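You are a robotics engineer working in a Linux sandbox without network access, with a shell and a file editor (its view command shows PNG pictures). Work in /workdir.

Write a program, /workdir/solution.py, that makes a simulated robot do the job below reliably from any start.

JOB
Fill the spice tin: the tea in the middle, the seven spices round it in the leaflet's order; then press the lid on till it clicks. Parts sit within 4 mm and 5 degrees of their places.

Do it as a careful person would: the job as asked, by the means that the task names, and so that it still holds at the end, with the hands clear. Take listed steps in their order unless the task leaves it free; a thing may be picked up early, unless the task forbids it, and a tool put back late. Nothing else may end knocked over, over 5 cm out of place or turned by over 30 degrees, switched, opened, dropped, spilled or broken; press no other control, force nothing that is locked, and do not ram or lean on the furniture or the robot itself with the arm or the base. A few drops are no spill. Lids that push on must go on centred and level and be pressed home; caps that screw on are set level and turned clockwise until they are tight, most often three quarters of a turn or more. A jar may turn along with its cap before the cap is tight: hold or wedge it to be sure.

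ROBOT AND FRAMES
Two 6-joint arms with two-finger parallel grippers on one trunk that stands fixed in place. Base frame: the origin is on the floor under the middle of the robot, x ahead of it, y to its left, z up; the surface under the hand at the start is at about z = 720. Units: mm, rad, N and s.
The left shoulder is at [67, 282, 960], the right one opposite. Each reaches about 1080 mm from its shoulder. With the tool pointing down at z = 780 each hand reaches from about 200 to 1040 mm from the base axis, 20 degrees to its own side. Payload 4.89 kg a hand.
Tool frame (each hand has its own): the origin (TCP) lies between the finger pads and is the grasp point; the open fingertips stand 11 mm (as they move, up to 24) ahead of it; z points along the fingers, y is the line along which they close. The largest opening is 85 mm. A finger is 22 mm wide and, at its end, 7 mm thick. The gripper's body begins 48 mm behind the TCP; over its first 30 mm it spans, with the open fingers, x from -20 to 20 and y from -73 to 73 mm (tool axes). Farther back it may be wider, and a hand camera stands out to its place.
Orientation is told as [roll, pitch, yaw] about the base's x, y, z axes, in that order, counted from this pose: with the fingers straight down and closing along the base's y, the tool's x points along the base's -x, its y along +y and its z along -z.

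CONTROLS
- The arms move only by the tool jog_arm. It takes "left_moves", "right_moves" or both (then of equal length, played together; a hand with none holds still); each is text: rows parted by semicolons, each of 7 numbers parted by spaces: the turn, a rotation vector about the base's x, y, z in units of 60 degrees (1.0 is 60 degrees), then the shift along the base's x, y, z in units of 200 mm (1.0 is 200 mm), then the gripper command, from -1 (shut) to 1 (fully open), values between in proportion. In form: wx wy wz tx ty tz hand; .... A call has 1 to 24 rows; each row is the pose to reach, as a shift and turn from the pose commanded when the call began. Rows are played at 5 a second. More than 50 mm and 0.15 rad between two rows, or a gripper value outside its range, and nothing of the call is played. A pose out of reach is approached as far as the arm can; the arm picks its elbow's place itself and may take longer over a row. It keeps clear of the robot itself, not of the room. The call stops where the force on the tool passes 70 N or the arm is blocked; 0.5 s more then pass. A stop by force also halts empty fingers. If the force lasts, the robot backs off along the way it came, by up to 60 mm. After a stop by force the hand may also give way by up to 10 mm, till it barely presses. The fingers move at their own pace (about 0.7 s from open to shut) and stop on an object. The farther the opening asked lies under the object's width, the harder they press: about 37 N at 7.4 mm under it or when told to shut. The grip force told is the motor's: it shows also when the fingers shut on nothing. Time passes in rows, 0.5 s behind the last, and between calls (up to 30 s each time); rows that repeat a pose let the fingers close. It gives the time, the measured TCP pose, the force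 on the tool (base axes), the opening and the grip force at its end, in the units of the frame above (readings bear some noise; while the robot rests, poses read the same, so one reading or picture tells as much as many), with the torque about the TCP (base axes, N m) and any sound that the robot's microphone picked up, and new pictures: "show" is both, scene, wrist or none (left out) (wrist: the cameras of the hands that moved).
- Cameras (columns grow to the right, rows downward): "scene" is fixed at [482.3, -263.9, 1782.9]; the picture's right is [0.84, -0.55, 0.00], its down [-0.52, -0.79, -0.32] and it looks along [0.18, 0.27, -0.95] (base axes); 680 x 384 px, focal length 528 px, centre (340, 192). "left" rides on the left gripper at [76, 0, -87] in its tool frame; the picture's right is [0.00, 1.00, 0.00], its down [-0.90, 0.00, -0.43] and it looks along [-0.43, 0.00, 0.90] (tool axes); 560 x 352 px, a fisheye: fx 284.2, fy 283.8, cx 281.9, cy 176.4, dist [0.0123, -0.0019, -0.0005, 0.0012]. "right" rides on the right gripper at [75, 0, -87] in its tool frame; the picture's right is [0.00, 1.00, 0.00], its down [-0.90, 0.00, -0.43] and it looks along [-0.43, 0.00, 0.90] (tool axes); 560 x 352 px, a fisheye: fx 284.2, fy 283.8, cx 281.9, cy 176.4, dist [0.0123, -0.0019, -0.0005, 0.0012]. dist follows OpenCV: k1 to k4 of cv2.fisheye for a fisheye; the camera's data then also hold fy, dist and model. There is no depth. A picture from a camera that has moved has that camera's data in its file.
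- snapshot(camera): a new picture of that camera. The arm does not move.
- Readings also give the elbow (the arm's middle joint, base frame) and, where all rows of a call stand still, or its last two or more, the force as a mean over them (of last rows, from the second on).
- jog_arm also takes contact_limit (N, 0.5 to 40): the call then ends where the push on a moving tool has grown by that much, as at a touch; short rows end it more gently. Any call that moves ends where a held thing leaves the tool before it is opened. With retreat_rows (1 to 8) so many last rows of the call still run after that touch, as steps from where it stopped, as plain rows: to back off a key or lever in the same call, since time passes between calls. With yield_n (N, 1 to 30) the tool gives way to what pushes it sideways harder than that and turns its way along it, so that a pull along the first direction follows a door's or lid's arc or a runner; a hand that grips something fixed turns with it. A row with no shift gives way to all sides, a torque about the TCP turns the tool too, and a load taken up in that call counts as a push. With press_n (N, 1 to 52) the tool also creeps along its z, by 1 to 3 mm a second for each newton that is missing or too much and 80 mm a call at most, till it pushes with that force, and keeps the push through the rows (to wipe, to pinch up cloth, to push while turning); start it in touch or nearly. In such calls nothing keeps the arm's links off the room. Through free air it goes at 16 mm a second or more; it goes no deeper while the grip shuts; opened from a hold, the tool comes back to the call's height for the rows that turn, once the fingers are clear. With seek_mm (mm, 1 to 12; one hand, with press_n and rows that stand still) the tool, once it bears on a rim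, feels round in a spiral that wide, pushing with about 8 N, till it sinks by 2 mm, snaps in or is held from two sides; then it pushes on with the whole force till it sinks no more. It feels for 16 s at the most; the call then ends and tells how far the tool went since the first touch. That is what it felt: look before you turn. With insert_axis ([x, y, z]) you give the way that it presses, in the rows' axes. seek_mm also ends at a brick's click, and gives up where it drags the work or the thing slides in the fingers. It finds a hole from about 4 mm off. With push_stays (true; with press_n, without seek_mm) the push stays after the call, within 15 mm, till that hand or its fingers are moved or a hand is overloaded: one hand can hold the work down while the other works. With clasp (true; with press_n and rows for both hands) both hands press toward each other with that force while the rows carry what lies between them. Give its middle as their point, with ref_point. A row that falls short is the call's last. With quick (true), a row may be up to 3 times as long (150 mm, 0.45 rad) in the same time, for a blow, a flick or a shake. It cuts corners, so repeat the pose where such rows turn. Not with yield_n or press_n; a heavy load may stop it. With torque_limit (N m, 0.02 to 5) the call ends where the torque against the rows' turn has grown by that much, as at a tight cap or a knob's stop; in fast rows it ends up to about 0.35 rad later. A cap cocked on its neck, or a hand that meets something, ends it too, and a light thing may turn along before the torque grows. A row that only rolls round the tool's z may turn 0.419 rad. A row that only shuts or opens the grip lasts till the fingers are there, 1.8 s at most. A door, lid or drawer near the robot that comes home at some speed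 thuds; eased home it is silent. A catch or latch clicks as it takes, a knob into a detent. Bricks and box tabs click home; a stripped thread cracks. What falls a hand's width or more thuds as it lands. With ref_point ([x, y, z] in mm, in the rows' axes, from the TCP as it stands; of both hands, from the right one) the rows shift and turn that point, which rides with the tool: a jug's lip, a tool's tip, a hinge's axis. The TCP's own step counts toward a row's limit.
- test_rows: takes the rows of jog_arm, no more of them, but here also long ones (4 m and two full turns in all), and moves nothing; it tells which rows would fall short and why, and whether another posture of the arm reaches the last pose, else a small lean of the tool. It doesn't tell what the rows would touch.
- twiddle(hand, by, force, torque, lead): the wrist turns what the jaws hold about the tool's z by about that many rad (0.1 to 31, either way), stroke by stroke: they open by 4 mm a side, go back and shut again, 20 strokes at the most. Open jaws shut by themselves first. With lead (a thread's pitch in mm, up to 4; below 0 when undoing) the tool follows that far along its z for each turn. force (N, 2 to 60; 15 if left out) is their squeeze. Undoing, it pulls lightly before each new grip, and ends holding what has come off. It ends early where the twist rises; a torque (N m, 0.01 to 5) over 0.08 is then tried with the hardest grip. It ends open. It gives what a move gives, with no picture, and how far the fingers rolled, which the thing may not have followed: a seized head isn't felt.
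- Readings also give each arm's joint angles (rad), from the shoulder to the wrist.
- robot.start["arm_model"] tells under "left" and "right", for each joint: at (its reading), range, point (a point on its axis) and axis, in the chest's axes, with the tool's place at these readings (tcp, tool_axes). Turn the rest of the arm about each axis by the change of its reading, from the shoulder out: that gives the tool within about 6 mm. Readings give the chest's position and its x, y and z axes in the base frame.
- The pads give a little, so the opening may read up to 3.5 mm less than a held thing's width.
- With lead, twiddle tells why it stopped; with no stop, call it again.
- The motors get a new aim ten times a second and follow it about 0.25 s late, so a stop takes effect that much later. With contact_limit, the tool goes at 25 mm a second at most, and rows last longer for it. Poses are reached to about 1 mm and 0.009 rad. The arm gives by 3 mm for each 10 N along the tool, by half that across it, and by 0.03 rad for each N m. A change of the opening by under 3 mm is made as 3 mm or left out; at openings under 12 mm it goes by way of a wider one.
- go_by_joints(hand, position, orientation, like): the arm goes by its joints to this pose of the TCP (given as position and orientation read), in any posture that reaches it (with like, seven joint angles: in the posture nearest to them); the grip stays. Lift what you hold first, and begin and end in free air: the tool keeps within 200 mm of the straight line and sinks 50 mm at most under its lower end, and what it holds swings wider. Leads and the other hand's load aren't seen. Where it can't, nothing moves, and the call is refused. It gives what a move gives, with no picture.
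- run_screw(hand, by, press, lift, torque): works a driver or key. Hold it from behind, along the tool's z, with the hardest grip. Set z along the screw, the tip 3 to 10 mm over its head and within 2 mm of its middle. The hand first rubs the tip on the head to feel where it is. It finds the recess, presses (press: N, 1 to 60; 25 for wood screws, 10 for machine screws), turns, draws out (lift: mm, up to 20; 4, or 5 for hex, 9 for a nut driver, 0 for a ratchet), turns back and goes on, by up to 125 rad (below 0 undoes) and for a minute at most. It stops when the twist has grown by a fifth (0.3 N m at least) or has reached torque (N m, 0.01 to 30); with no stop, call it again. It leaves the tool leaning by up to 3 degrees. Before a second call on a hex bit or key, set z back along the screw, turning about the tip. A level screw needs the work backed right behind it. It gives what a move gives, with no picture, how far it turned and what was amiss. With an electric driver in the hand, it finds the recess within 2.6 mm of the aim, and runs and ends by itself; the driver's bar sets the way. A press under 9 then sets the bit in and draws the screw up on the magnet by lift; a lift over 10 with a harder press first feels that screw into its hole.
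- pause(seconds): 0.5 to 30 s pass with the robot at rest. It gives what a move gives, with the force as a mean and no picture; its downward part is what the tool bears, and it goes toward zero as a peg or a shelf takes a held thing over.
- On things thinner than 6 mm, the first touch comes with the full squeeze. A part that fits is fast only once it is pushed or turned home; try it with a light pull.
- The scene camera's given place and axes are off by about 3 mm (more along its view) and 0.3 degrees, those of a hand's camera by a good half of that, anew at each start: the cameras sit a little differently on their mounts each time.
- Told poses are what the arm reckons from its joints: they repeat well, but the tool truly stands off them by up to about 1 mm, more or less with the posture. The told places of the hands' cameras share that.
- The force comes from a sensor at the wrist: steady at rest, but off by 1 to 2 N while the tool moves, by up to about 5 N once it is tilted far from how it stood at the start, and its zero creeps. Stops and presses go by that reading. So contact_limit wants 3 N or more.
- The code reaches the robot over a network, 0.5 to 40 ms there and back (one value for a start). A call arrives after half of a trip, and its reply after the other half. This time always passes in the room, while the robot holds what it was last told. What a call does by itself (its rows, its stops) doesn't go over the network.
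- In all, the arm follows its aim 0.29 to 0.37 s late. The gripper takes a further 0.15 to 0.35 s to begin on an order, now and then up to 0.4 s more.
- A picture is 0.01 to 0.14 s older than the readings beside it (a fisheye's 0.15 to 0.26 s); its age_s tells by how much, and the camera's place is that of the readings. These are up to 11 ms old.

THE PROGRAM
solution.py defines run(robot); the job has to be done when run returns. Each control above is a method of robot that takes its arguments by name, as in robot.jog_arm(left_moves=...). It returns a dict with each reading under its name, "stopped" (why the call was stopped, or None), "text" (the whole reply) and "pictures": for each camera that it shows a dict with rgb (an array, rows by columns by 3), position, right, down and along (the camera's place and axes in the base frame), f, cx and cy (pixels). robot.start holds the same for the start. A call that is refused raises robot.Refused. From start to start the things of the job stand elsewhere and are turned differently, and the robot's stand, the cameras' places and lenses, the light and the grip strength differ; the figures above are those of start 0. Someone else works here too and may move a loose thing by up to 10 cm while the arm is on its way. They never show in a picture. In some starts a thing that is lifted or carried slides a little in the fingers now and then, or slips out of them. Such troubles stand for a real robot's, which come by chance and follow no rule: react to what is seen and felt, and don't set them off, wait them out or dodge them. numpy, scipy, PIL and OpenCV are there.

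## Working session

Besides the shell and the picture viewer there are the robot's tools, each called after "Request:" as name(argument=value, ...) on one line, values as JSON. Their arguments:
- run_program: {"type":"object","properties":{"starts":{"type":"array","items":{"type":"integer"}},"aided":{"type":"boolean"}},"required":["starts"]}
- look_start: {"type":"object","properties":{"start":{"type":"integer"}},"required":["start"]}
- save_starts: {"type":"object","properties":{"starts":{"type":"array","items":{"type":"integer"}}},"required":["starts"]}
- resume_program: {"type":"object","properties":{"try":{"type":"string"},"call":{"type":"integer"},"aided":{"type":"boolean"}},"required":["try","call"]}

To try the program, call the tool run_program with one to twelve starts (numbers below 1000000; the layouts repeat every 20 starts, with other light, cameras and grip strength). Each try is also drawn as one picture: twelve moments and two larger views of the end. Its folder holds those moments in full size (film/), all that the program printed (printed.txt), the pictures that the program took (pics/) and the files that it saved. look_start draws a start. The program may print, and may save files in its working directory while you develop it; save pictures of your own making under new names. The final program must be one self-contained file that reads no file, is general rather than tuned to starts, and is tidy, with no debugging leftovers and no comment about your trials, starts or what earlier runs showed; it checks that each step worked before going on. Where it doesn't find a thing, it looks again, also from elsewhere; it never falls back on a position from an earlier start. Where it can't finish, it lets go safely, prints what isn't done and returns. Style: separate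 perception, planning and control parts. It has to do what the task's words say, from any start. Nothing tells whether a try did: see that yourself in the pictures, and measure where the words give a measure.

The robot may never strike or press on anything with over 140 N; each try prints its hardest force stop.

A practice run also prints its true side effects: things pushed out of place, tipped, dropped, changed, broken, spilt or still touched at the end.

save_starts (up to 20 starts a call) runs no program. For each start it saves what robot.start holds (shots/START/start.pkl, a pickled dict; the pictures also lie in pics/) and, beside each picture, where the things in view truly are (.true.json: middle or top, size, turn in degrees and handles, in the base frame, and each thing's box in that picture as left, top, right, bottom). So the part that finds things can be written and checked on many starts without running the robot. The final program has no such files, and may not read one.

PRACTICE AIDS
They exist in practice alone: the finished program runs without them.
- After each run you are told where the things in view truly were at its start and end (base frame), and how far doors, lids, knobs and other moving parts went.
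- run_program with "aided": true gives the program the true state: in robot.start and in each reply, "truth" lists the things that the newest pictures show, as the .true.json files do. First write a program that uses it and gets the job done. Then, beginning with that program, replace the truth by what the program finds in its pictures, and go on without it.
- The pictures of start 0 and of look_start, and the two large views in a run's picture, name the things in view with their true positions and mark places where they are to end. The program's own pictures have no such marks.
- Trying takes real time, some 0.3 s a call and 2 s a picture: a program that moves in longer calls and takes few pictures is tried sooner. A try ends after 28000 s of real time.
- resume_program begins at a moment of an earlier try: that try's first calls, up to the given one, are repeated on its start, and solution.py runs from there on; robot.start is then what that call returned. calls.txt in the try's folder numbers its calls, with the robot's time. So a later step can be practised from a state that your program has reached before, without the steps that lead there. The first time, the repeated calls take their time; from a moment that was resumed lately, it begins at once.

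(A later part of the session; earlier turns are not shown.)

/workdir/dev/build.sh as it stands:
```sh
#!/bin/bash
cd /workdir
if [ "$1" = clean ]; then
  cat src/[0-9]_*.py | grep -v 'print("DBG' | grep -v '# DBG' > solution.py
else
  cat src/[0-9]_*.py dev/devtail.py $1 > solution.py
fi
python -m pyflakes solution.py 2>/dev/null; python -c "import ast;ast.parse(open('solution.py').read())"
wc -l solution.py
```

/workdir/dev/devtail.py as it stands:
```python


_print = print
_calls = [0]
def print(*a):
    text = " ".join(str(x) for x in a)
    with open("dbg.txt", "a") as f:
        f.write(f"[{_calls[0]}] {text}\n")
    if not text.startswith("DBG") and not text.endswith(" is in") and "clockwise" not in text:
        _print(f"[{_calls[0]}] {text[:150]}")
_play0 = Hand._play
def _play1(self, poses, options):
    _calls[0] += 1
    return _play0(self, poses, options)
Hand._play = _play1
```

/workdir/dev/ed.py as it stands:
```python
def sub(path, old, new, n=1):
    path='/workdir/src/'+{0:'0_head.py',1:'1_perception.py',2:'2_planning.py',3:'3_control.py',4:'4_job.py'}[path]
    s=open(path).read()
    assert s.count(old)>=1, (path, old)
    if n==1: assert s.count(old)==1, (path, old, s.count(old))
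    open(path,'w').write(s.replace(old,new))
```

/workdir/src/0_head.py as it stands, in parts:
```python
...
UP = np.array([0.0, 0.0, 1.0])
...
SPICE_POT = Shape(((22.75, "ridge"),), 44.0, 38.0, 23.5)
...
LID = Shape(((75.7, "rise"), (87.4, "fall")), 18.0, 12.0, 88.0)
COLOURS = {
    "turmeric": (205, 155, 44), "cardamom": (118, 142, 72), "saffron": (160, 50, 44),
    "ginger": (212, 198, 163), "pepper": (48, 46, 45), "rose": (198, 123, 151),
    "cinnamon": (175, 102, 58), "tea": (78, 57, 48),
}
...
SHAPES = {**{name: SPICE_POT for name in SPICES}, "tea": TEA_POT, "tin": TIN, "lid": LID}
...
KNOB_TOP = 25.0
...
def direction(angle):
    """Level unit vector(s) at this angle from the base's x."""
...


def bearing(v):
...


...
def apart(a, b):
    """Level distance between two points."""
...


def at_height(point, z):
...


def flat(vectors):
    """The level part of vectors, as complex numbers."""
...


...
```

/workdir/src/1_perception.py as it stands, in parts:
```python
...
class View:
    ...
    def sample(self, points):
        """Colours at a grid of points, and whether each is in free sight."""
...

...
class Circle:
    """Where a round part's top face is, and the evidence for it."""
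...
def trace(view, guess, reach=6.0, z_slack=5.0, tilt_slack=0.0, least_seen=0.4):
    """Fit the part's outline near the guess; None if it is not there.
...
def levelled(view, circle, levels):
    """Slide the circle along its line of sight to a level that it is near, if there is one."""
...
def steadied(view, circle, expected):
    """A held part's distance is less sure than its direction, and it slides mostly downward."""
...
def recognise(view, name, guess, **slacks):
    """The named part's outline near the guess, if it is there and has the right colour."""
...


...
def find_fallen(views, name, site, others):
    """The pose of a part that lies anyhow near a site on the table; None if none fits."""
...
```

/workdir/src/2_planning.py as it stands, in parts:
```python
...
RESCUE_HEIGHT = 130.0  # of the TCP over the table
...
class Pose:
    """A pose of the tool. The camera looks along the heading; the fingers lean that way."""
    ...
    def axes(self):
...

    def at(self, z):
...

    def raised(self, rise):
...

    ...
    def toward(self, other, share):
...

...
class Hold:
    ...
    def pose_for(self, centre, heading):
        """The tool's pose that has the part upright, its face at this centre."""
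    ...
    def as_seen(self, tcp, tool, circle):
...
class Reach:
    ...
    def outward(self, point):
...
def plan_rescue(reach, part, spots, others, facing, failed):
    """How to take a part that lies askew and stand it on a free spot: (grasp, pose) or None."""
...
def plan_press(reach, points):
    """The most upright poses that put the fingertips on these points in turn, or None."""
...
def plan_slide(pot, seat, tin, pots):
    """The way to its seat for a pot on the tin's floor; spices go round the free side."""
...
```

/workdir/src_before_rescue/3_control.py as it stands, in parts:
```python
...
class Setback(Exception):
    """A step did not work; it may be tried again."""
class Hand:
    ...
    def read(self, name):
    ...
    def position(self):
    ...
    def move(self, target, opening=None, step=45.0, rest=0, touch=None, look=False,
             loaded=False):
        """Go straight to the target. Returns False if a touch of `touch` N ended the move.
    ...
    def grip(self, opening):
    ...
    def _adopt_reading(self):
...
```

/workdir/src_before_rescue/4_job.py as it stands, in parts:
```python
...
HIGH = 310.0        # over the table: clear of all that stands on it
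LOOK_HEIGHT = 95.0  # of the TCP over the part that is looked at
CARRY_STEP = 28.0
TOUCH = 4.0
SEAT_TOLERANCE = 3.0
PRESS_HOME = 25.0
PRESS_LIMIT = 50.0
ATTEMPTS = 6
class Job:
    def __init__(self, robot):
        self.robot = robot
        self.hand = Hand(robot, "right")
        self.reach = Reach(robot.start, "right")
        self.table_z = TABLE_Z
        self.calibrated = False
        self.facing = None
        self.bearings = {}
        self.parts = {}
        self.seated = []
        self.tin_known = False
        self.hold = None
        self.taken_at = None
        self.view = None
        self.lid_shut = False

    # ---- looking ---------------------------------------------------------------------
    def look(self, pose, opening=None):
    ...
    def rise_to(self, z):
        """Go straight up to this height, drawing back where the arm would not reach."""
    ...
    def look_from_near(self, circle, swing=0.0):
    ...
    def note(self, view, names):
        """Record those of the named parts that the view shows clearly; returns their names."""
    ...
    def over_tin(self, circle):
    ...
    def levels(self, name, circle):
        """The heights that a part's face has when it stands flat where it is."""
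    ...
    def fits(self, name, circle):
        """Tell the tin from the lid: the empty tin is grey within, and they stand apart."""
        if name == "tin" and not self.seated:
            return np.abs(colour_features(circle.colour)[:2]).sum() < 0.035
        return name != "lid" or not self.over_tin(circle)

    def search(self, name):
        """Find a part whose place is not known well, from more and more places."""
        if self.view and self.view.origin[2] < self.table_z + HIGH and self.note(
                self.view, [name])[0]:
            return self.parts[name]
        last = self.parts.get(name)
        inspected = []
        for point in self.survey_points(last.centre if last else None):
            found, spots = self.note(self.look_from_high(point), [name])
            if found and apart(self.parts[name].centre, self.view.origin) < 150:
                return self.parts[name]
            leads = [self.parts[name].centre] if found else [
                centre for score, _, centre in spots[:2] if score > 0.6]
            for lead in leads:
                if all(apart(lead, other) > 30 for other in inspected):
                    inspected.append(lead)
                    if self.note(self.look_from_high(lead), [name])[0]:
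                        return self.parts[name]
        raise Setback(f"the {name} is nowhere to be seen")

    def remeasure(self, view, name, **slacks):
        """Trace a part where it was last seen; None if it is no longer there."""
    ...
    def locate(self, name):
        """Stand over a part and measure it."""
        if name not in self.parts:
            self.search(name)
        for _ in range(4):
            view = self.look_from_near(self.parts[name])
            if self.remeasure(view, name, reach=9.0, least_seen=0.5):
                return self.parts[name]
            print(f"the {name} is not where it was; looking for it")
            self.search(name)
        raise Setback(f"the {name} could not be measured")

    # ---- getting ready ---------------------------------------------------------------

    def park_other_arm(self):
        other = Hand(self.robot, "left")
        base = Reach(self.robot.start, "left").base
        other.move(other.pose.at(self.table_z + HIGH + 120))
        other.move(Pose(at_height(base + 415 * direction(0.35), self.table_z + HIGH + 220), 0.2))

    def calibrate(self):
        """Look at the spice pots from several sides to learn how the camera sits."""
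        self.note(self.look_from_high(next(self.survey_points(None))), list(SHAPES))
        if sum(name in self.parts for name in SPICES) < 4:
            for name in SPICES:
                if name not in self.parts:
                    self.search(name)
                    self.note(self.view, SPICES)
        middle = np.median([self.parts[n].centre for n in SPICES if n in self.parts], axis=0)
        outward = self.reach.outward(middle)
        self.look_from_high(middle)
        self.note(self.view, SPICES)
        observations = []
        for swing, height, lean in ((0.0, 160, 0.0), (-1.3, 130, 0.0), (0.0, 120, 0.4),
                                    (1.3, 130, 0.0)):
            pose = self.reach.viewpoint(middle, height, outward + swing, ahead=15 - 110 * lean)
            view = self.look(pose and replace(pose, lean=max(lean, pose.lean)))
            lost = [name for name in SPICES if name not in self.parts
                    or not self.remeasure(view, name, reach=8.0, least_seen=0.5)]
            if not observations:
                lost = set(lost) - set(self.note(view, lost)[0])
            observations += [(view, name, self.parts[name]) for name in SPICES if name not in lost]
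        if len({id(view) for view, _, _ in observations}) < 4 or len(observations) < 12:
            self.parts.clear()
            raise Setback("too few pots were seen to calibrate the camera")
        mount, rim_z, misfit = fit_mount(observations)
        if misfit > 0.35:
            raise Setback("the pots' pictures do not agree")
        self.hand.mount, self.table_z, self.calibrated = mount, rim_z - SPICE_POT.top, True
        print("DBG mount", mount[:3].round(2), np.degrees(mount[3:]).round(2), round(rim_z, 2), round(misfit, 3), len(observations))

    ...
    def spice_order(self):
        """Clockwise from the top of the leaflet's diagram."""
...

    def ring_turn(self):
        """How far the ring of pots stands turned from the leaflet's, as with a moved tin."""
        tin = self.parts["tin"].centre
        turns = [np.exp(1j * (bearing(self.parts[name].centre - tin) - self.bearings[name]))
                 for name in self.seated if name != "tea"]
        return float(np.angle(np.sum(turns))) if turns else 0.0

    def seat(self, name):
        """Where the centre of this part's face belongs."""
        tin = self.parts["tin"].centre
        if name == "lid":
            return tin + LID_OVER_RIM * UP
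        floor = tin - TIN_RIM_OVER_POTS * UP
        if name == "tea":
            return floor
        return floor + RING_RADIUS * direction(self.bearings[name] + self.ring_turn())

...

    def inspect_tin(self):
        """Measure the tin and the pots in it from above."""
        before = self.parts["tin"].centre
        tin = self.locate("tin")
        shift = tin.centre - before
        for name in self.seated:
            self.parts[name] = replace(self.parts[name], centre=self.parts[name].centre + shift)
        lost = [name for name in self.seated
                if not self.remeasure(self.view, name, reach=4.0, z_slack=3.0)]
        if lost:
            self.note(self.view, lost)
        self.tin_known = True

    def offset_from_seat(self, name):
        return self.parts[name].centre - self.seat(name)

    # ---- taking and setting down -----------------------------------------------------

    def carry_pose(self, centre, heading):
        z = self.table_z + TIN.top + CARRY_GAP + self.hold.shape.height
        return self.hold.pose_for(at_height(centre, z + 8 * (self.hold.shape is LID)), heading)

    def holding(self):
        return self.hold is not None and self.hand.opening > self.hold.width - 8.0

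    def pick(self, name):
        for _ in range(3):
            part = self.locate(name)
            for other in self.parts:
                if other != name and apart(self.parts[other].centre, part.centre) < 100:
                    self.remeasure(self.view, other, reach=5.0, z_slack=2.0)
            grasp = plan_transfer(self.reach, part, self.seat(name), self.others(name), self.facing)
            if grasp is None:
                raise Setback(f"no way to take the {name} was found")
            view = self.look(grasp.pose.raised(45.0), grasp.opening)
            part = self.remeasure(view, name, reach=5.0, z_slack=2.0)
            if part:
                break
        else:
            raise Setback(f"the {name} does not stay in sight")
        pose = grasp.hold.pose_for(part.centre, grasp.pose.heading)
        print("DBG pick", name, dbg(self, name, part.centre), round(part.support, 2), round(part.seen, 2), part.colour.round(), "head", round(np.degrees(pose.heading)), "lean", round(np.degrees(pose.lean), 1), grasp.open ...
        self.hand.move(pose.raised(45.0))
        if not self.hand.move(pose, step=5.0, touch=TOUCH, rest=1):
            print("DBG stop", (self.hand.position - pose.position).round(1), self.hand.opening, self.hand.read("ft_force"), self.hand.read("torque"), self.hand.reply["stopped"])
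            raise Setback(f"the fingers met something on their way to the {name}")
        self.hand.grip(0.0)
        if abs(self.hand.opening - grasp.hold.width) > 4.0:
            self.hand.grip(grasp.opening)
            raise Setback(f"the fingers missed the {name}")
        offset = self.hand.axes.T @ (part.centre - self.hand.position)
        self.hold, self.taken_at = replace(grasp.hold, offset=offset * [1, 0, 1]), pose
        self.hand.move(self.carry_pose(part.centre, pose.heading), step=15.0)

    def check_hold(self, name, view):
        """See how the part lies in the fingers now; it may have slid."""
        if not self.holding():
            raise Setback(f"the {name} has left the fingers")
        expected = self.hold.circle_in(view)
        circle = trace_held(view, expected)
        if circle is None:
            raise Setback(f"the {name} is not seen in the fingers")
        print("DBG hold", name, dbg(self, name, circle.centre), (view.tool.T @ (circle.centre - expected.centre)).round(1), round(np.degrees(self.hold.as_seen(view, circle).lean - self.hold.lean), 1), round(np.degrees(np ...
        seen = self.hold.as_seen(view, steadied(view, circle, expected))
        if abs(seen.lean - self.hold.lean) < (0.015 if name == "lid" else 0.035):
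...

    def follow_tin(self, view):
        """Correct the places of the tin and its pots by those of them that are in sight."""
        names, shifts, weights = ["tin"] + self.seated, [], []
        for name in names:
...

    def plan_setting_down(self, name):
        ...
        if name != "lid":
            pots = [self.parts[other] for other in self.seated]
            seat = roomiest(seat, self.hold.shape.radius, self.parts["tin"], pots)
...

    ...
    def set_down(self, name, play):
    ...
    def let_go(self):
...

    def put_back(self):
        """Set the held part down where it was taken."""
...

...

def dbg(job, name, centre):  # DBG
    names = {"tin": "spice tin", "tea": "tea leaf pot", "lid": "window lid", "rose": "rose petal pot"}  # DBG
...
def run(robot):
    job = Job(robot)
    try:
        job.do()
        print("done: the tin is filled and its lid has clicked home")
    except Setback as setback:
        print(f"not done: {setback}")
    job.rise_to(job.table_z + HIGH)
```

```bash
cd /workdir; export OMP_NUM_THREADS=1 OPENBLAS_NUM_THREADS=1; python - <<'E'
exec(open('/workdir/dev/ed.py').read())
sub(4,'''LOOK_HEIGHT = 95.0  # of the TCP over the part that is looked at
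''','''TOUR_HEIGHT = 185.0
LOOK_HEIGHT = 95.0  # of the TCP over the part that is looked at
''')
sub(4,'''SEAT_TOLERANCE = 3.0
''','''SEAT_TOLERANCE = 3.0
SLIDE_OPENING = 20.0
''')
sub(4,'''        self.parts = {}
        self.seated = []
        self.tin_known = False
        self.hold = None
        self.taken_at = None
        self.view = None
        self.lid_shut = False
''','''        self.ring_turn = 0.0   # of the ring of spices from the leaflet's, as with a moved tin
        self.parts = {}        # where each part was last seen
        self.homes = {}        # where the parts stood when first taken
        self.astray = set()    # the parts that fell, or may not be standing
        self.failed_grasps = []
        self.tin_known = False
        self.held = None
        self.hold = None
        self.resting_pose = None  # where the held part can be put down again
        self.view = None
''')
sub(4,'''        if name == "tin" and not self.seated:''','''        if name == "tin" and not self.pots_inside():''')
sub(4,'''                        return self.parts[name]
        raise Setback(f"the {name} is nowhere to be seen")
''','''                        return self.parts[name]
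        if last and name != "tin" and self.bearings:
            self.astray.add(name)
        raise Setback(f"the {name} is nowhere to be seen")
''')
sub(4,'''        raise Setback(f"the {name} could not be measured")
''','''        raise Setback(f"the {name} could not be measured")

    def tour(self, site):
        """Views of a site on the table from all round."""
        self.rise_to(self.table_z + TOUR_HEIGHT)
        views = []
        for swing in np.linspace(-2.4, 2.4, 7):
            heading = self.reach.outward(site) + swing
            place = site + TOUR_HEIGHT * UP - 55.0 * direction(heading)
            poses = [Pose(place, heading, lean) for lean in (0.3, 0.15, 0.0, 0.45)]
            views += [self.look(pose) for pose in list(filter(self.reach.attains, poses))[:1]]
        return views

    def fall_sites(self, name):
        """Where a fallen part may be: where it fell, or along the row of the tin and trays."""
        sites = []
        row = [self.parts["tin"].centre, *self.homes.values()]
        for point in [self.parts[name].centre, *row,
                      *(point - 120.0 * direction(self.facing) for point in row)]:
            if all(apart(point, site) > 100 for site in sites):
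                sites.append(at_height(point, self.table_z))
        return sites

    def find_astray(self, name):
        """Find a part that may lie anyhow."""
        def look_closely(guess, reach):
            return recognise(self.look_from_near(guess), name, guess, reach=reach, z_slack=6.0,
                             tilt_slack=0.25, least_seen=0.5)

        def look_round(site):
            views = self.tour(site)
            return find_fallen(views, name, site, self.others(name)) if len(views) > 2 else None

        part = look_closely(self.parts[name], 9.0)
        if part and self.stands_flat(name, part):
            return part
        self.note(self.view, [other for other in COLOURS if other != name])
        for site in self.fall_sites(name):
            part = look_round(site)
            if part and apart(part.middle, site) > 80:
                part = look_round(at_height(part.middle, self.table_z))
            if part:
                return part.tilt < 0.7 and look_closely(part, 4.0) or part
        return self.search(name)

    def stands_flat(self, name, circle):
        """Whether the part stands on a tray, the table or the tin's floor, or the lid is on."""
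        height = min(abs(circle.centre[2] - level) for level in self.levels(name, circle))
        if name == "lid" and self.over_tin(circle):
            return (height < 5.0 and circle.tilt < 0.05
                    and apart(circle.centre, self.seat("lid")) < 4.0)
        return height < 4.0 and circle.tilt < 0.13
''')
sub(4,'''    def ring_turn(self):
        """How far the ring of pots stands turned from the leaflet's, as with a moved tin."""
        tin = self.parts["tin"].centre
        turns = [np.exp(1j * (bearing(self.parts[name].centre - tin) - self.bearings[name]))
                 for name in self.seated if name != "tea"]
        return float(np.angle(np.sum(turns))) if turns else 0.0
''','''    def pots_inside(self):
        return [name for name in COLOURS if name in self.parts and name not in self.astray
                and name != self.held and self.over_tin(self.parts[name])]
''')
sub(4,"self.bearings[name] + self.ring_turn())","self.bearings[name] + self.ring_turn)")
s=open('/workdir/src/4_job.py').read()
a=s.index("    def inspect_tin(self):"); b=s.index("    # ---- taking and setting down")
s=s[:a]+'''    def inspect_tin(self):
        """Measure the tin and the pots in it from above."""
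        inside, before = self.pots_inside(), self.parts["tin"].centre
        tin = self.locate("tin")
        for name in inside:
            self.parts[name] = replace(self.parts[name],
                                       centre=self.parts[name].centre + tin.centre - before)
        lost = set(inside)
        for swing in (0.0, 0.9, -0.9):
            view = self.look_from_near(tin, swing) if swing else self.view
            lost = {name for name in lost if not self.remeasure(view, name, reach=4.0, z_slack=3.0)}
            lost -= set(self.note(view, list(lost))[0])
            if not lost:
                break
            print("DBG lost", lost)
        lost |= {name for name in inside if not self.stands_flat(name, self.parts[name])}
        if lost:
            self.astray |= lost
            raise Setback(f"not seen standing in the tin: {', '.join(sorted(lost))}")
        turns = [np.exp(-1j * self.bearings[name]) * flat(self.parts[name].centre - tin.centre)
                 for name in inside if name != "tea"]
        if turns and apart(tin.centre, before) > 15.0:
            self.ring_turn = float(np.angle(np.sum(turns)))
        self.tin_known = True

    def off_seat(self, name):
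        return apart(self.parts[name].centre, self.seat(name))

'''+s[b:]
a=s.index("    def put_back(self):"); b=s.index("def dbg(")
s=s[:a]+'''    def put_down(self):
        """Set the held part down at its resting place, by touch."""
        above = self.resting_pose.raised(65.0)
        self.rise_to(above.position[2])
        above = above.at(max(above.position[2], self.hand.pose.position[2]))
        self.hand.move(replace(above, lean=max(above.lean, 0.0)), step=CARRY_STEP)
        self.hand.move(above.toward(self.resting_pose, 0.5), step=15.0)
        self.hand.move(self.resting_pose.raised(-8.0), step=4.0, touch=TOUCH)
        self.let_go()
        self.hand.move(above)
        self.hand.move(replace(above, lean=max(above.lean, 0.0)))

    def touch_down(self, pose, opening):
        """Bring the fingertips down on what lies at the pose; returns the force before."""
        self.hand.move(pose.raised(25.0), opening, rest=3)
        unloaded = self.hand.upward_force
        if self.hand.move(pose.raised(-5.0), step=2.5, touch=TOUCH):
            raise Setback("nothing was felt under the fingertips")
        return unloaded

    # ---- putting things right --------------------------------------------------------

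    def recover(self):
        """After a setback: hold nothing, note what fell, and rise clear."""
        self.tin_known = False
        if self.held:
            self.hand.grip(0.0)
            if self.holding():
                self.put_down()
            else:
                site = self.hand.position + self.hand.axes @ self.hold.offset
                part = Circle(self.hold.shape, site)
                self.parts[self.held] = replace(
                    part, centre=at_height(site, self.levels(self.held, part)[0]))
                self.astray.add(self.held)
                self.held = self.hold = None
        self.rise_to(self.table_z + SPICE_POT.top + LOOK_HEIGHT)

    def stand_up(self, name):
        """Take a part that lies askew and set it down, turned upright, where a part stood."""
        part, others = self.parts[name], self.others(name)
        spots = [home.foot for home in self.homes.values()
                 if home.shape.radius >= part.shape.radius and all(
                     apart(home.centre, other.centre) > part.shape.radius + other.shape.radius
                     for other in others)]
        plan = spots and plan_rescue(self.reach, part, spots, others, self.facing,
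                                     self.failed_grasps)
        if not plan:
            self.failed_grasps.clear()
            raise Setback(f"no way to take the {name} as it lies was found")
        grasp, landing = plan
        print("DBG rescue", name, "tilt", round(np.degrees(part.tilt)), "head", round(np.degrees(grasp.pose.heading)), "lean", round(np.degrees(grasp.pose.lean)), grasp.opening, "hold", round(np.degrees(grasp.hold.lean)), "land", landing.position.round(), round(np.degrees(landing.heading)), round(np.degrees(landing.lean)))
        above = grasp.pose.at(max(self.table_z + RESCUE_HEIGHT, grasp.pose.position[2] + 40.0))
        self.failed_grasps.append(grasp.pose)
        self.rise_to(above.position[2] + 20.0)
        self.hand.move(above, grasp.opening, rest=3)
        self.take(name, grasp, play=6.0)
        self.failed_grasps.clear()
        self.resting_pose = landing
        self.parts[name] = Circle(part.shape, part.shape.height * UP + min(
            spots, key=lambda spot: apart(spot, landing.position)))
        self.hand.move(above, step=15.0)
        self.put_down()

    def retrieve(self):
        """Find the parts that went astray and stand them up."""
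        for name in sorted(self.astray):
            for _ in range(4):
                part = self.parts[name] = self.find_astray(name)
                print("DBG found", name, dbg(self, name, part.centre), round(np.degrees(part.tilt)), self.stands_flat(name, part))
                if self.stands_flat(name, part):
                    break
                print(f"the {name} lies askew; standing it up")
                self.stand_up(name)
            else:
                raise Setback(f"the {name} does not stand up")
            self.astray.remove(name)

    def slide_to_seat(self, name):
        """Press lightly on a pot in the tin and draw it along the floor to its place."""
        pots = [self.parts[other] for other in self.pots_inside() if other != name]
        way = plan_slide(self.parts[name], self.seat(name), self.parts["tin"], pots)
        poses = plan_press(self.reach, way)
        if poses is None:
            raise Setback(f"the {name} is out of reach")
        self.touch_down(poses[0], SLIDE_OPENING)
        z = self.hand.pose.position[2] - 1.0
        for pose in poses:
            self.hand.move(pose.at(z), step=4.0, loaded=True)
        self.parts[name] = Circle(SHAPES[name], way[-1])
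        self.hand.move(poses[-1].raised(30.0), step=10.0)

    def tidy_tin(self):
        """See to it that every pot in the tin is in its place, the tea first."""
        for _ in range(10):
            if not self.tin_known:
                self.inspect_tin()
            off = [name for name in self.pots_inside() if self.off_seat(name) > SEAT_TOLERANCE]
            if not off:
                return
            name = "tea" if "tea" in off else max(off, key=self.off_seat)
            print(f"the {name} is {self.off_seat(name):.0f} mm off its place; sliding it there")
            self.tin_known = False
            self.slide_to_seat(name)
        raise Setback("the pots do not stay in their places")

    # ---- the steps -------------------------------------------------------------------

    def put_in(self, name):
        self.retrieve()
        self.tidy_tin()
        if name not in self.pots_inside():
            self.pick(name)
            self.set_down(name, play=3.0)
            self.inspect_tin()
            print("DBG seated", name, (self.parts[name].centre - self.seat(name)).round(2), round(self.parts[name].support, 2), dbg(self, name, self.parts[name].centre), "tin", dbg(self, "tin", self.parts["tin"].centre))
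            self.tidy_tin()
        if name not in self.pots_inside():
            raise Setback(f"the {name} is not in the tin")
        print(f"the {name} is in")

    def check_lid(self):
        """Measure the lid on the tin; it has to lie centred and level."""
        guess = Circle(LID, self.seat("lid"))
        lid = trace(self.look_from_near(guess), guess, reach=9.0, tilt_slack=0.1, least_seen=0.5)
        print("DBG lid", lid and ((lid.centre - self.seat("lid")).round(2), round(np.degrees(lid.tilt), 1), round(lid.support, 2), dbg(self, "lid", lid.centre)))
        if lid is None or not self.stands_flat("lid", lid):
            self.astray.add("lid")
            raise Setback("the lid does not lie centred and level on the tin")
        self.parts["lid"] = levelled(self.view, lid, self.levels("lid", lid))

    def press_lid(self):
        poses = plan_press(self.reach, [self.parts["lid"].centre + KNOB_TOP * UP])
        if poses is None:
            raise Setback("the lid's knob is out of reach")
        unloaded = self.touch_down(poses[0], 0.0)
        touched = self.hand.pose
        for depth in np.arange(2.0, 30.0, 2.0):
            self.hand.move(touched.raised(-depth), rest=2, loaded=True)
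            force = self.hand.upward_force - unloaded
            print("DBG press", depth, round(force, 1), (self.hand.position - poses[0].position).round(1))
            if force > (PRESS_HOME if self.hand.clicks else PRESS_LIMIT):
                break
        self.hand.move(poses[0].raised(40.0), step=10.0)

    def shut_tin(self):
        self.retrieve()
        if "lid" not in self.parts or not self.over_tin(self.parts["lid"]):
            self.tidy_tin()
            if len(self.pots_inside()) < len(COLOURS):
                raise Setback("a pot is missing from the tin")
            print("DBG ring", {n: round(self.off_seat(n), 1) for n in self.pots_inside()})
            self.pick("lid")
            self.hand.clicks = 0
            self.set_down("lid", play=5.0)
        self.check_lid()
        self.press_lid()
        if not self.hand.clicks:
            self.stand_up("lid")
            raise Setback("the lid did not click")
        self.check_lid()

    def withdraw(self):
        self.rise_to(self.table_z + HIGH)

    def attempt(self, step, *arguments):
        """Do a step, again after each setback."""
        for count in range(ATTEMPTS):
            try:
                if count:
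                    self.recover()
                return step(*arguments)
            except Setback as setback:
                print(f"setback: {setback}")
        raise Setback("too many setbacks")

    def do(self):
        self.attempt(self.park_other_arm)
        self.attempt(self.calibrate)
        self.attempt(self.read_leaflet)
        for name in ["tea"] + self.spice_order():
            self.attempt(self.put_in, name)
        self.attempt(self.shut_tin)


'''+s[b:]
open('/workdir/src/4_job.py','w').write(s)
sub(4,'''        pose = grasp.hold.pose_for(part.centre, grasp.pose.heading)
        print("DBG pick"''','''        pose = grasp.hold.pose_for(part.centre, grasp.pose.heading)
        self.homes.setdefault(name, part)
        print("DBG pick"''')
sub(4,'''        self.hand.move(pose.raised(45.0))
        if not self.hand.move(pose, step=5.0, touch=TOUCH, rest=1):
            print("DBG stop", (self.hand.position - pose.position).round(1), self.hand.opening, self.hand.read("ft_force"), self.hand.read("torque"), self.hand.reply["stopped"])
            raise Setback(f"the fingers met something on their way to the {name}")
        self.hand.grip(0.0)
        if abs(self.hand.opening - grasp.hold.width) > 4.0:
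            self.hand.grip(grasp.opening)
            raise Setback(f"the fingers missed the {name}")
        offset = self.hand.axes.T @ (part.centre - self.hand.position)
        self.hold, self.taken_at = replace(grasp.hold, offset=offset * [1, 0, 1]), pose
        self.hand.move(self.carry_pose(part.centre, pose.heading), step=15.0)
''','''        self.take(name, replace(grasp, pose=pose), play=2.0)
        self.hand.move(self.carry_pose(part.centre, pose.heading), step=15.0)
''')
sub(4,'''    def pick(self, name):
''','''    def take(self, name, grasp, play):
        """Come down round a part, to within `play` of the grasp, and grip it."""
        self.hand.move(grasp.pose.raised(45.0))
        self.hand.move(grasp.pose, step=5.0, touch=TOUCH, rest=1)
        if self.hand.position[2] > grasp.pose.position[2] + play:
            print("DBG stop", (self.hand.position - grasp.pose.position).round(1), self.hand.opening, self.hand.read("ft_force"), self.hand.read("torque"), self.hand.reply["stopped"])
            self.astray.add(name)
            raise Setback(f"the fingers met something on their way to the {name}")
        self.hand.grip(0.0)
        if abs(self.hand.opening - grasp.hold.width) > 4.0:
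            print("DBG missed", self.hand.opening)
            self.hand.grip(grasp.opening)
            self.astray.add(name)
            raise Setback(f"the fingers missed the {name}")
        offset = self.hand.axes.T @ (self.parts[name].centre - self.hand.position)
        self.held, self.hold = name, replace(grasp.hold, offset=offset * [1, 0, 1])
        self.resting_pose = grasp.pose

    def pick(self, name):
''')
sub(4,'''        self.hold = None
        self.hand.move(self.hand.pose.raised(30.0), step=15.0)
''','''        self.held = self.hold = None
        self.hand.move(self.hand.pose.raised(30.0), step=15.0)
''')
sub(4,'''        return self.hold is not None and self.hand.opening > self.hold.width - 8.0''','''        return self.hand.opening > self.hold.width - 8.0''')
sub(4,"self.hold.as_seen(view, circle).lean","self.hold.as_seen(view.tcp, view.tool, circle).lean")
sub(4,"self.hold.as_seen(view, steadied(view, circle, expected))","self.hold.as_seen(view.tcp, view.tool, steadied(view, circle, expected))")
sub(4,'''["tin"] + self.seated, [], []''','''["tin"] + self.pots_inside(), [], []''')
sub(4,'''[self.parts[other] for other in self.seated]''','''[self.parts[other] for other in self.pots_inside()]''')
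sub(4,'''    job = Job(robot)
    try:
        job.do()
        print("done: the tin is filled and its lid has clicked home")
    except Setback as setback:
        print(f"not done: {setback}")
    job.rise_to(job.table_z + HIGH)
''','''    job = Job(robot)
    try:
        job.do()
        print("done: the tin is filled and its lid has clicked home")
    except Setback as setback:
        missing = [name for name in COLOURS if name not in job.pots_inside()]
        print(f"not done ({setback}): the lid is not pressed home;",
              f"pots not in the tin: {', '.join(missing) or 'none'}")
    try:
        job.attempt(job.withdraw)
    except Setback:
        print("the hand could not be drawn clear")
''')
sub(4,'''    def withdraw(self):
        self.rise_to(self.table_z + HIGH)
''','''    def withdraw(self):
        self.recover()
        self.rise_to(self.table_z + HIGH)
''')
E
grep -n "seated\|taken_at" src/*.py | grep -v DBG; dev/build.sh
```

```text
1830 solution.py
```

Request:
run_program(starts=[22,2], aided=true)

```text
start 22: the program ran to its end; ended at 282 s after 142 calls; force stops 0; side effects: none; picture: runs/024_start22/film.png
truly, at the start (base frame, mm): spice tin middle [652.0, -67.0, 743.0], turned 35.0 degrees; turmeric pot middle [439.0, 152.0, 745.0], turned -46.0 degrees; cardamom pot middle [534.0, 54.0, 745.0], turned 4.0 degrees; saffron pot middle [453.0, 23.0, 745.0], turned 54.0 degrees; ginger pot middle [358.0, 120.0, 745.0], turned 104.0 degrees; pepper pot middle [406.0, 71.0, 745.0], turned 154.0 degrees; rose petal pot middle [392.0, 200.0, 745.0], turned -156.0 degrees; cinnamon pot middle [487.0, 103.0, 745.0], turned -106.0 degrees; tea leaf pot middle [754.0, -233.0, 745.0], turned -54.0 degrees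; window lid middle [857.0, -331.0, 744.0], turned -44.0 degrees; mug middle [606.0, 359.0, 844.0], turned -83.0 degrees; mug middle [553.0, 316.0, 844.0], turned -69.0 degrees; tea cup middle [666.0, 427.0, 836.0], turned -52.0 degrees; spice tin leaflet middle [853.0, 104.0, 853.0], turned -51.0 degrees; tea cup middle [724.0, 474.0, 836.0], turned -47.0 degrees; serving tray middle [601.0, 460.0, 820.0], turned -45.0 degrees
truly, at the end (base frame, mm): spice tin middle [653.0, -67.0, 743.0], turned 35.0 degrees; turmeric pot middle [609.0, -103.0, 743.0], turned -42.0 degrees; cardamom pot middle [654.0, -123.0, 743.0], turned 50.0 degrees; saffron pot middle [697.0, -102.0, 743.0], turned -17.0 degrees; ginger pot middle [708.0, -54.0, 743.0], turned 79.0 degrees; pepper pot middle [677.0, -16.0, 743.0], turned 171.0 degrees; rose petal pot middle [628.0, -16.0, 743.0], turned -84.0 degrees; cinnamon pot middle [597.0, -55.0, 743.0], turned -146.0 degrees; tea leaf pot middle [653.0, -68.0, 743.0], turned -54.0 degrees; window lid middle [653.0, -68.0, 776.0], turned -44.0 degrees; spice tin leaflet middle [853.0, 104.0, 853.0], turned -51.0 degrees; spice tray middle [434.0, 99.0, 729.0], turned -46.0 degrees; lid tray middle [827.0, -302.0, 729.0], turned -44.0 degrees; peanut packet middle [629.0, 573.0, 848.0], turned -46.0 degrees; mug middle [553.0, 316.0, 844.0], turned -69.0 degrees; mixture packet middle [575.0, 532.0, 828.0], turned -137.0 degrees
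[103] setback: the arm was stopped (stopped in row 4 (right hand): the held thing left the tool)
[141] done: the tin is filled and its lid has clicked home

start 2: the program ran to its end; ended at 279 s after 136 calls; force stops 0; side effects: none; picture: runs/024_start2/film.png
truly, at the start (base frame, mm): spice tin middle [652.0, -67.0, 743.0], turned 35.0 degrees; turmeric pot middle [439.0, 152.0, 745.0], turned -46.0 degrees; cardamom pot middle [534.0, 55.0, 745.0], turned 4.0 degrees; saffron pot middle [453.0, 23.0, 745.0], turned 54.0 degrees; ginger pot middle [358.0, 120.0, 745.0], turned 104.0 degrees; pepper pot middle [406.0, 72.0, 745.0], turned 154.0 degrees; rose petal pot middle [392.0, 200.0, 745.0], turned -156.0 degrees; cinnamon pot middle [487.0, 103.0, 745.0], turned -106.0 degrees; tea leaf pot middle [754.0, -233.0, 745.0], turned -54.0 degrees; window lid middle [857.0, -331.0, 744.0], turned -44.0 degrees; mug middle [606.0, 359.0, 844.0], turned -83.0 degrees; mug middle [553.0, 316.0, 844.0], turned -69.0 degrees; tea cup middle [665.0, 427.0, 836.0], turned -52.0 degrees; tea cup middle [724.0, 474.0, 836.0], turned -47.0 degrees; serving tray middle [601.0, 460.0, 820.0], turned -45.0 degrees; spice tin leaflet middle [853.0, 105.0, 853.0], turned -51.0 degrees
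truly, at the end (base frame, mm): spice tin middle [653.0, -67.0, 743.0], turned 35.0 degrees; turmeric pot middle [609.0, -103.0, 743.0], turned -42.0 degrees; cardamom pot middle [654.0, -124.0, 743.0], turned 57.0 degrees; saffron pot middle [698.0, -102.0, 743.0], turned -23.0 degrees; ginger pot middle [708.0, -54.0, 743.0], turned 79.0 degrees; pepper pot middle [678.0, -16.0, 743.0], turned 171.0 degrees; rose petal pot middle [628.0, -15.0, 743.0], turned -85.0 degrees; cinnamon pot middle [599.0, -55.0, 743.0], turned -153.0 degrees; tea leaf pot middle [653.0, -68.0, 743.0], turned -57.0 degrees; window lid middle [653.0, -67.0, 776.0], turned -44.0 degrees; spice tin leaflet middle [853.0, 105.0, 853.0], turned -51.0 degrees; spice tray middle [434.0, 100.0, 729.0], turned -46.0 degrees; lid tray middle [827.0, -302.0, 729.0], turned -44.0 degrees; peanut packet middle [629.0, 573.0, 848.0], turned -46.0 degrees; mug middle [553.0, 316.0, 844.0], turned -69.0 degrees; mixture packet middle [574.0, 533.0, 828.0], turned -137.0 degrees
[41] the saffron is not where it was; looking for it
[135] done: the tin is filled and its lid has clicked home
```

```bash
cd /workdir; grep -v "DBG \(hold\|tin\|lower\|pick\|press\)" runs/024_start22/dbg.txt | cut -c1-170 | tail -22; cat > dev/exp_slip.py <<'E'


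import random
MODE = "POTS"
_hover = Job.hover
def truth_of(job, name):
    t = job.hand.reply.get("truth") or []; t = t.get("things", []) if isinstance(t, dict) else t
    names = {"tin": "spice tin", "tea": "tea leaf pot", "lid": "window lid", "rose": "rose petal pot"}
    return [(x["centre"], x.get("tilt")) for x in t if x["name"] == names.get(name, name + " pot")]


def hover_with_slip(self, name):
    if not hasattr(self, "rnd"):
        self.rnd = random.Random(int(self.robot.start["pictures"]["right"]["rgb"].sum()) + SEED)
        self.victims = set(self.rnd.sample(list(COLOURS), NPOTS)) | ({"lid"} if self.rnd.random() < PLID else set())
    if name not in self.victims:
        return _hover(self, name)
    self.victims.remove(name)
    hand = self.hand
    target, _ = self.plan_setting_down(name)
    start, tin = hand.pose, self.parts["tin"].centre
    count = int(np.ceil(max(np.linalg.norm(target.position - start.position) / CARRY_STEP, abs(target.heading - start.heading) / 0.13)))
    path = [start.toward(target, k / count) for k in range(1, count + 1)] + [target] * 4
    want = self.rnd.uniform(*(RANGE if name != "lid" else (0, 220)))
    k = next((i for i, p in enumerate(path) if apart(p.position, tin) < want), count)
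    poses = path[:k + 2][-24:]
    position, axes = hand.aim
    rows = [[*Rotation.from_matrix(p.axes @ axes.T).as_rotvec() / np.radians(60), *(p.position - position) / 200,
             -1 if i < k - 2 else 2 * (self.hold.width + 14) / 85 - 1] for i, p in enumerate(poses)]
    hand.reply = self.robot.jog_arm(right_moves="; ".join(" ".join(f"{v:.5f}" for v in r) for r in rows))
    hand._adopt_reading()
    raise Setback(f"FAKE {name} at r {apart(hand.position, tin):.0f}")
Job.hover = hover_with_slip
E
printf 'SEED, NPOTS, PLID, RANGE = 0, 2, 0.6, (60, 200)\n' > dev/cfg.py; dev/build.sh "dev/exp_slip.py dev/cfg.py"
```

```text
[25] the tea is in
[37] DBG seated ginger [0.44 0.04 0.  ] 1.0 err[0.7,-0.5,0.7] tin err[1.5,-0.7,0.7]
[37] the ginger is in
[49] DBG seated saffron [-0.05  0.26  0.  ] 1.0 err[0.6,-0.3,0.7] tin err[1.2,-1.0,0.7]
[49] the saffron is in
[61] DBG seated cardamom [0.43 0.49 0.  ] 1.0 err[0.4,0.3,0.7] tin err[1.3,-0.9,0.7]
[61] the cardamom is in
[73] DBG seated turmeric [-0.41 -0.09  0.  ] 1.0 err[1.3,-0.6,0.7] tin err[1.3,-0.9,0.7]
[73] the turmeric is in
[85] DBG seated cinnamon [-0.88  0.57  0.  ] 1.0 err[1.3,-0.3,0.7] tin err[1.2,-0.8,0.7]
[85] the cinnamon is in
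[97] DBG seated rose [-0.05  0.52  0.  ] 1.0 err[1.3,-1.0,0.7] tin err[1.3,-1.0,0.7]
[97] the rose is in
[103] setback: the arm was stopped (stopped in row 4 (right hand): the held thing left the tool)
[106] DBG found pepper err[1.8,0.5,-0.5] 0 True
[119] DBG seated pepper [ 0.9  -0.01  0.  ] 1.0 err[1.0,-1.0,0.7] tin err[1.3,-1.0,0.7]
[119] the pepper is in
[119] DBG ring {'turmeric': 0.7, 'cardamom': 0.6, 'saffron': 0.3, 'ginger': 0.7, 'pepper': 0.9, 'rose': 0.8, 'cinnamon': 1.2, 'tea': 0.8}
[131] DBG lid (array([-0.25,  0.12,  0.14]), np.float64(0.1), np.float64(0.99), 'err[1.1,0.3,-0.2]')
[133] DBG heard snap
[141] DBG lid (array([ 0.24, -0.04, -0.08]), np.float64(0.1), np.float64(0.99), 'err[0.6,0.1,-0.4]')
[141] done: the tin is filled and its lid has clicked home
1864 solution.py
```

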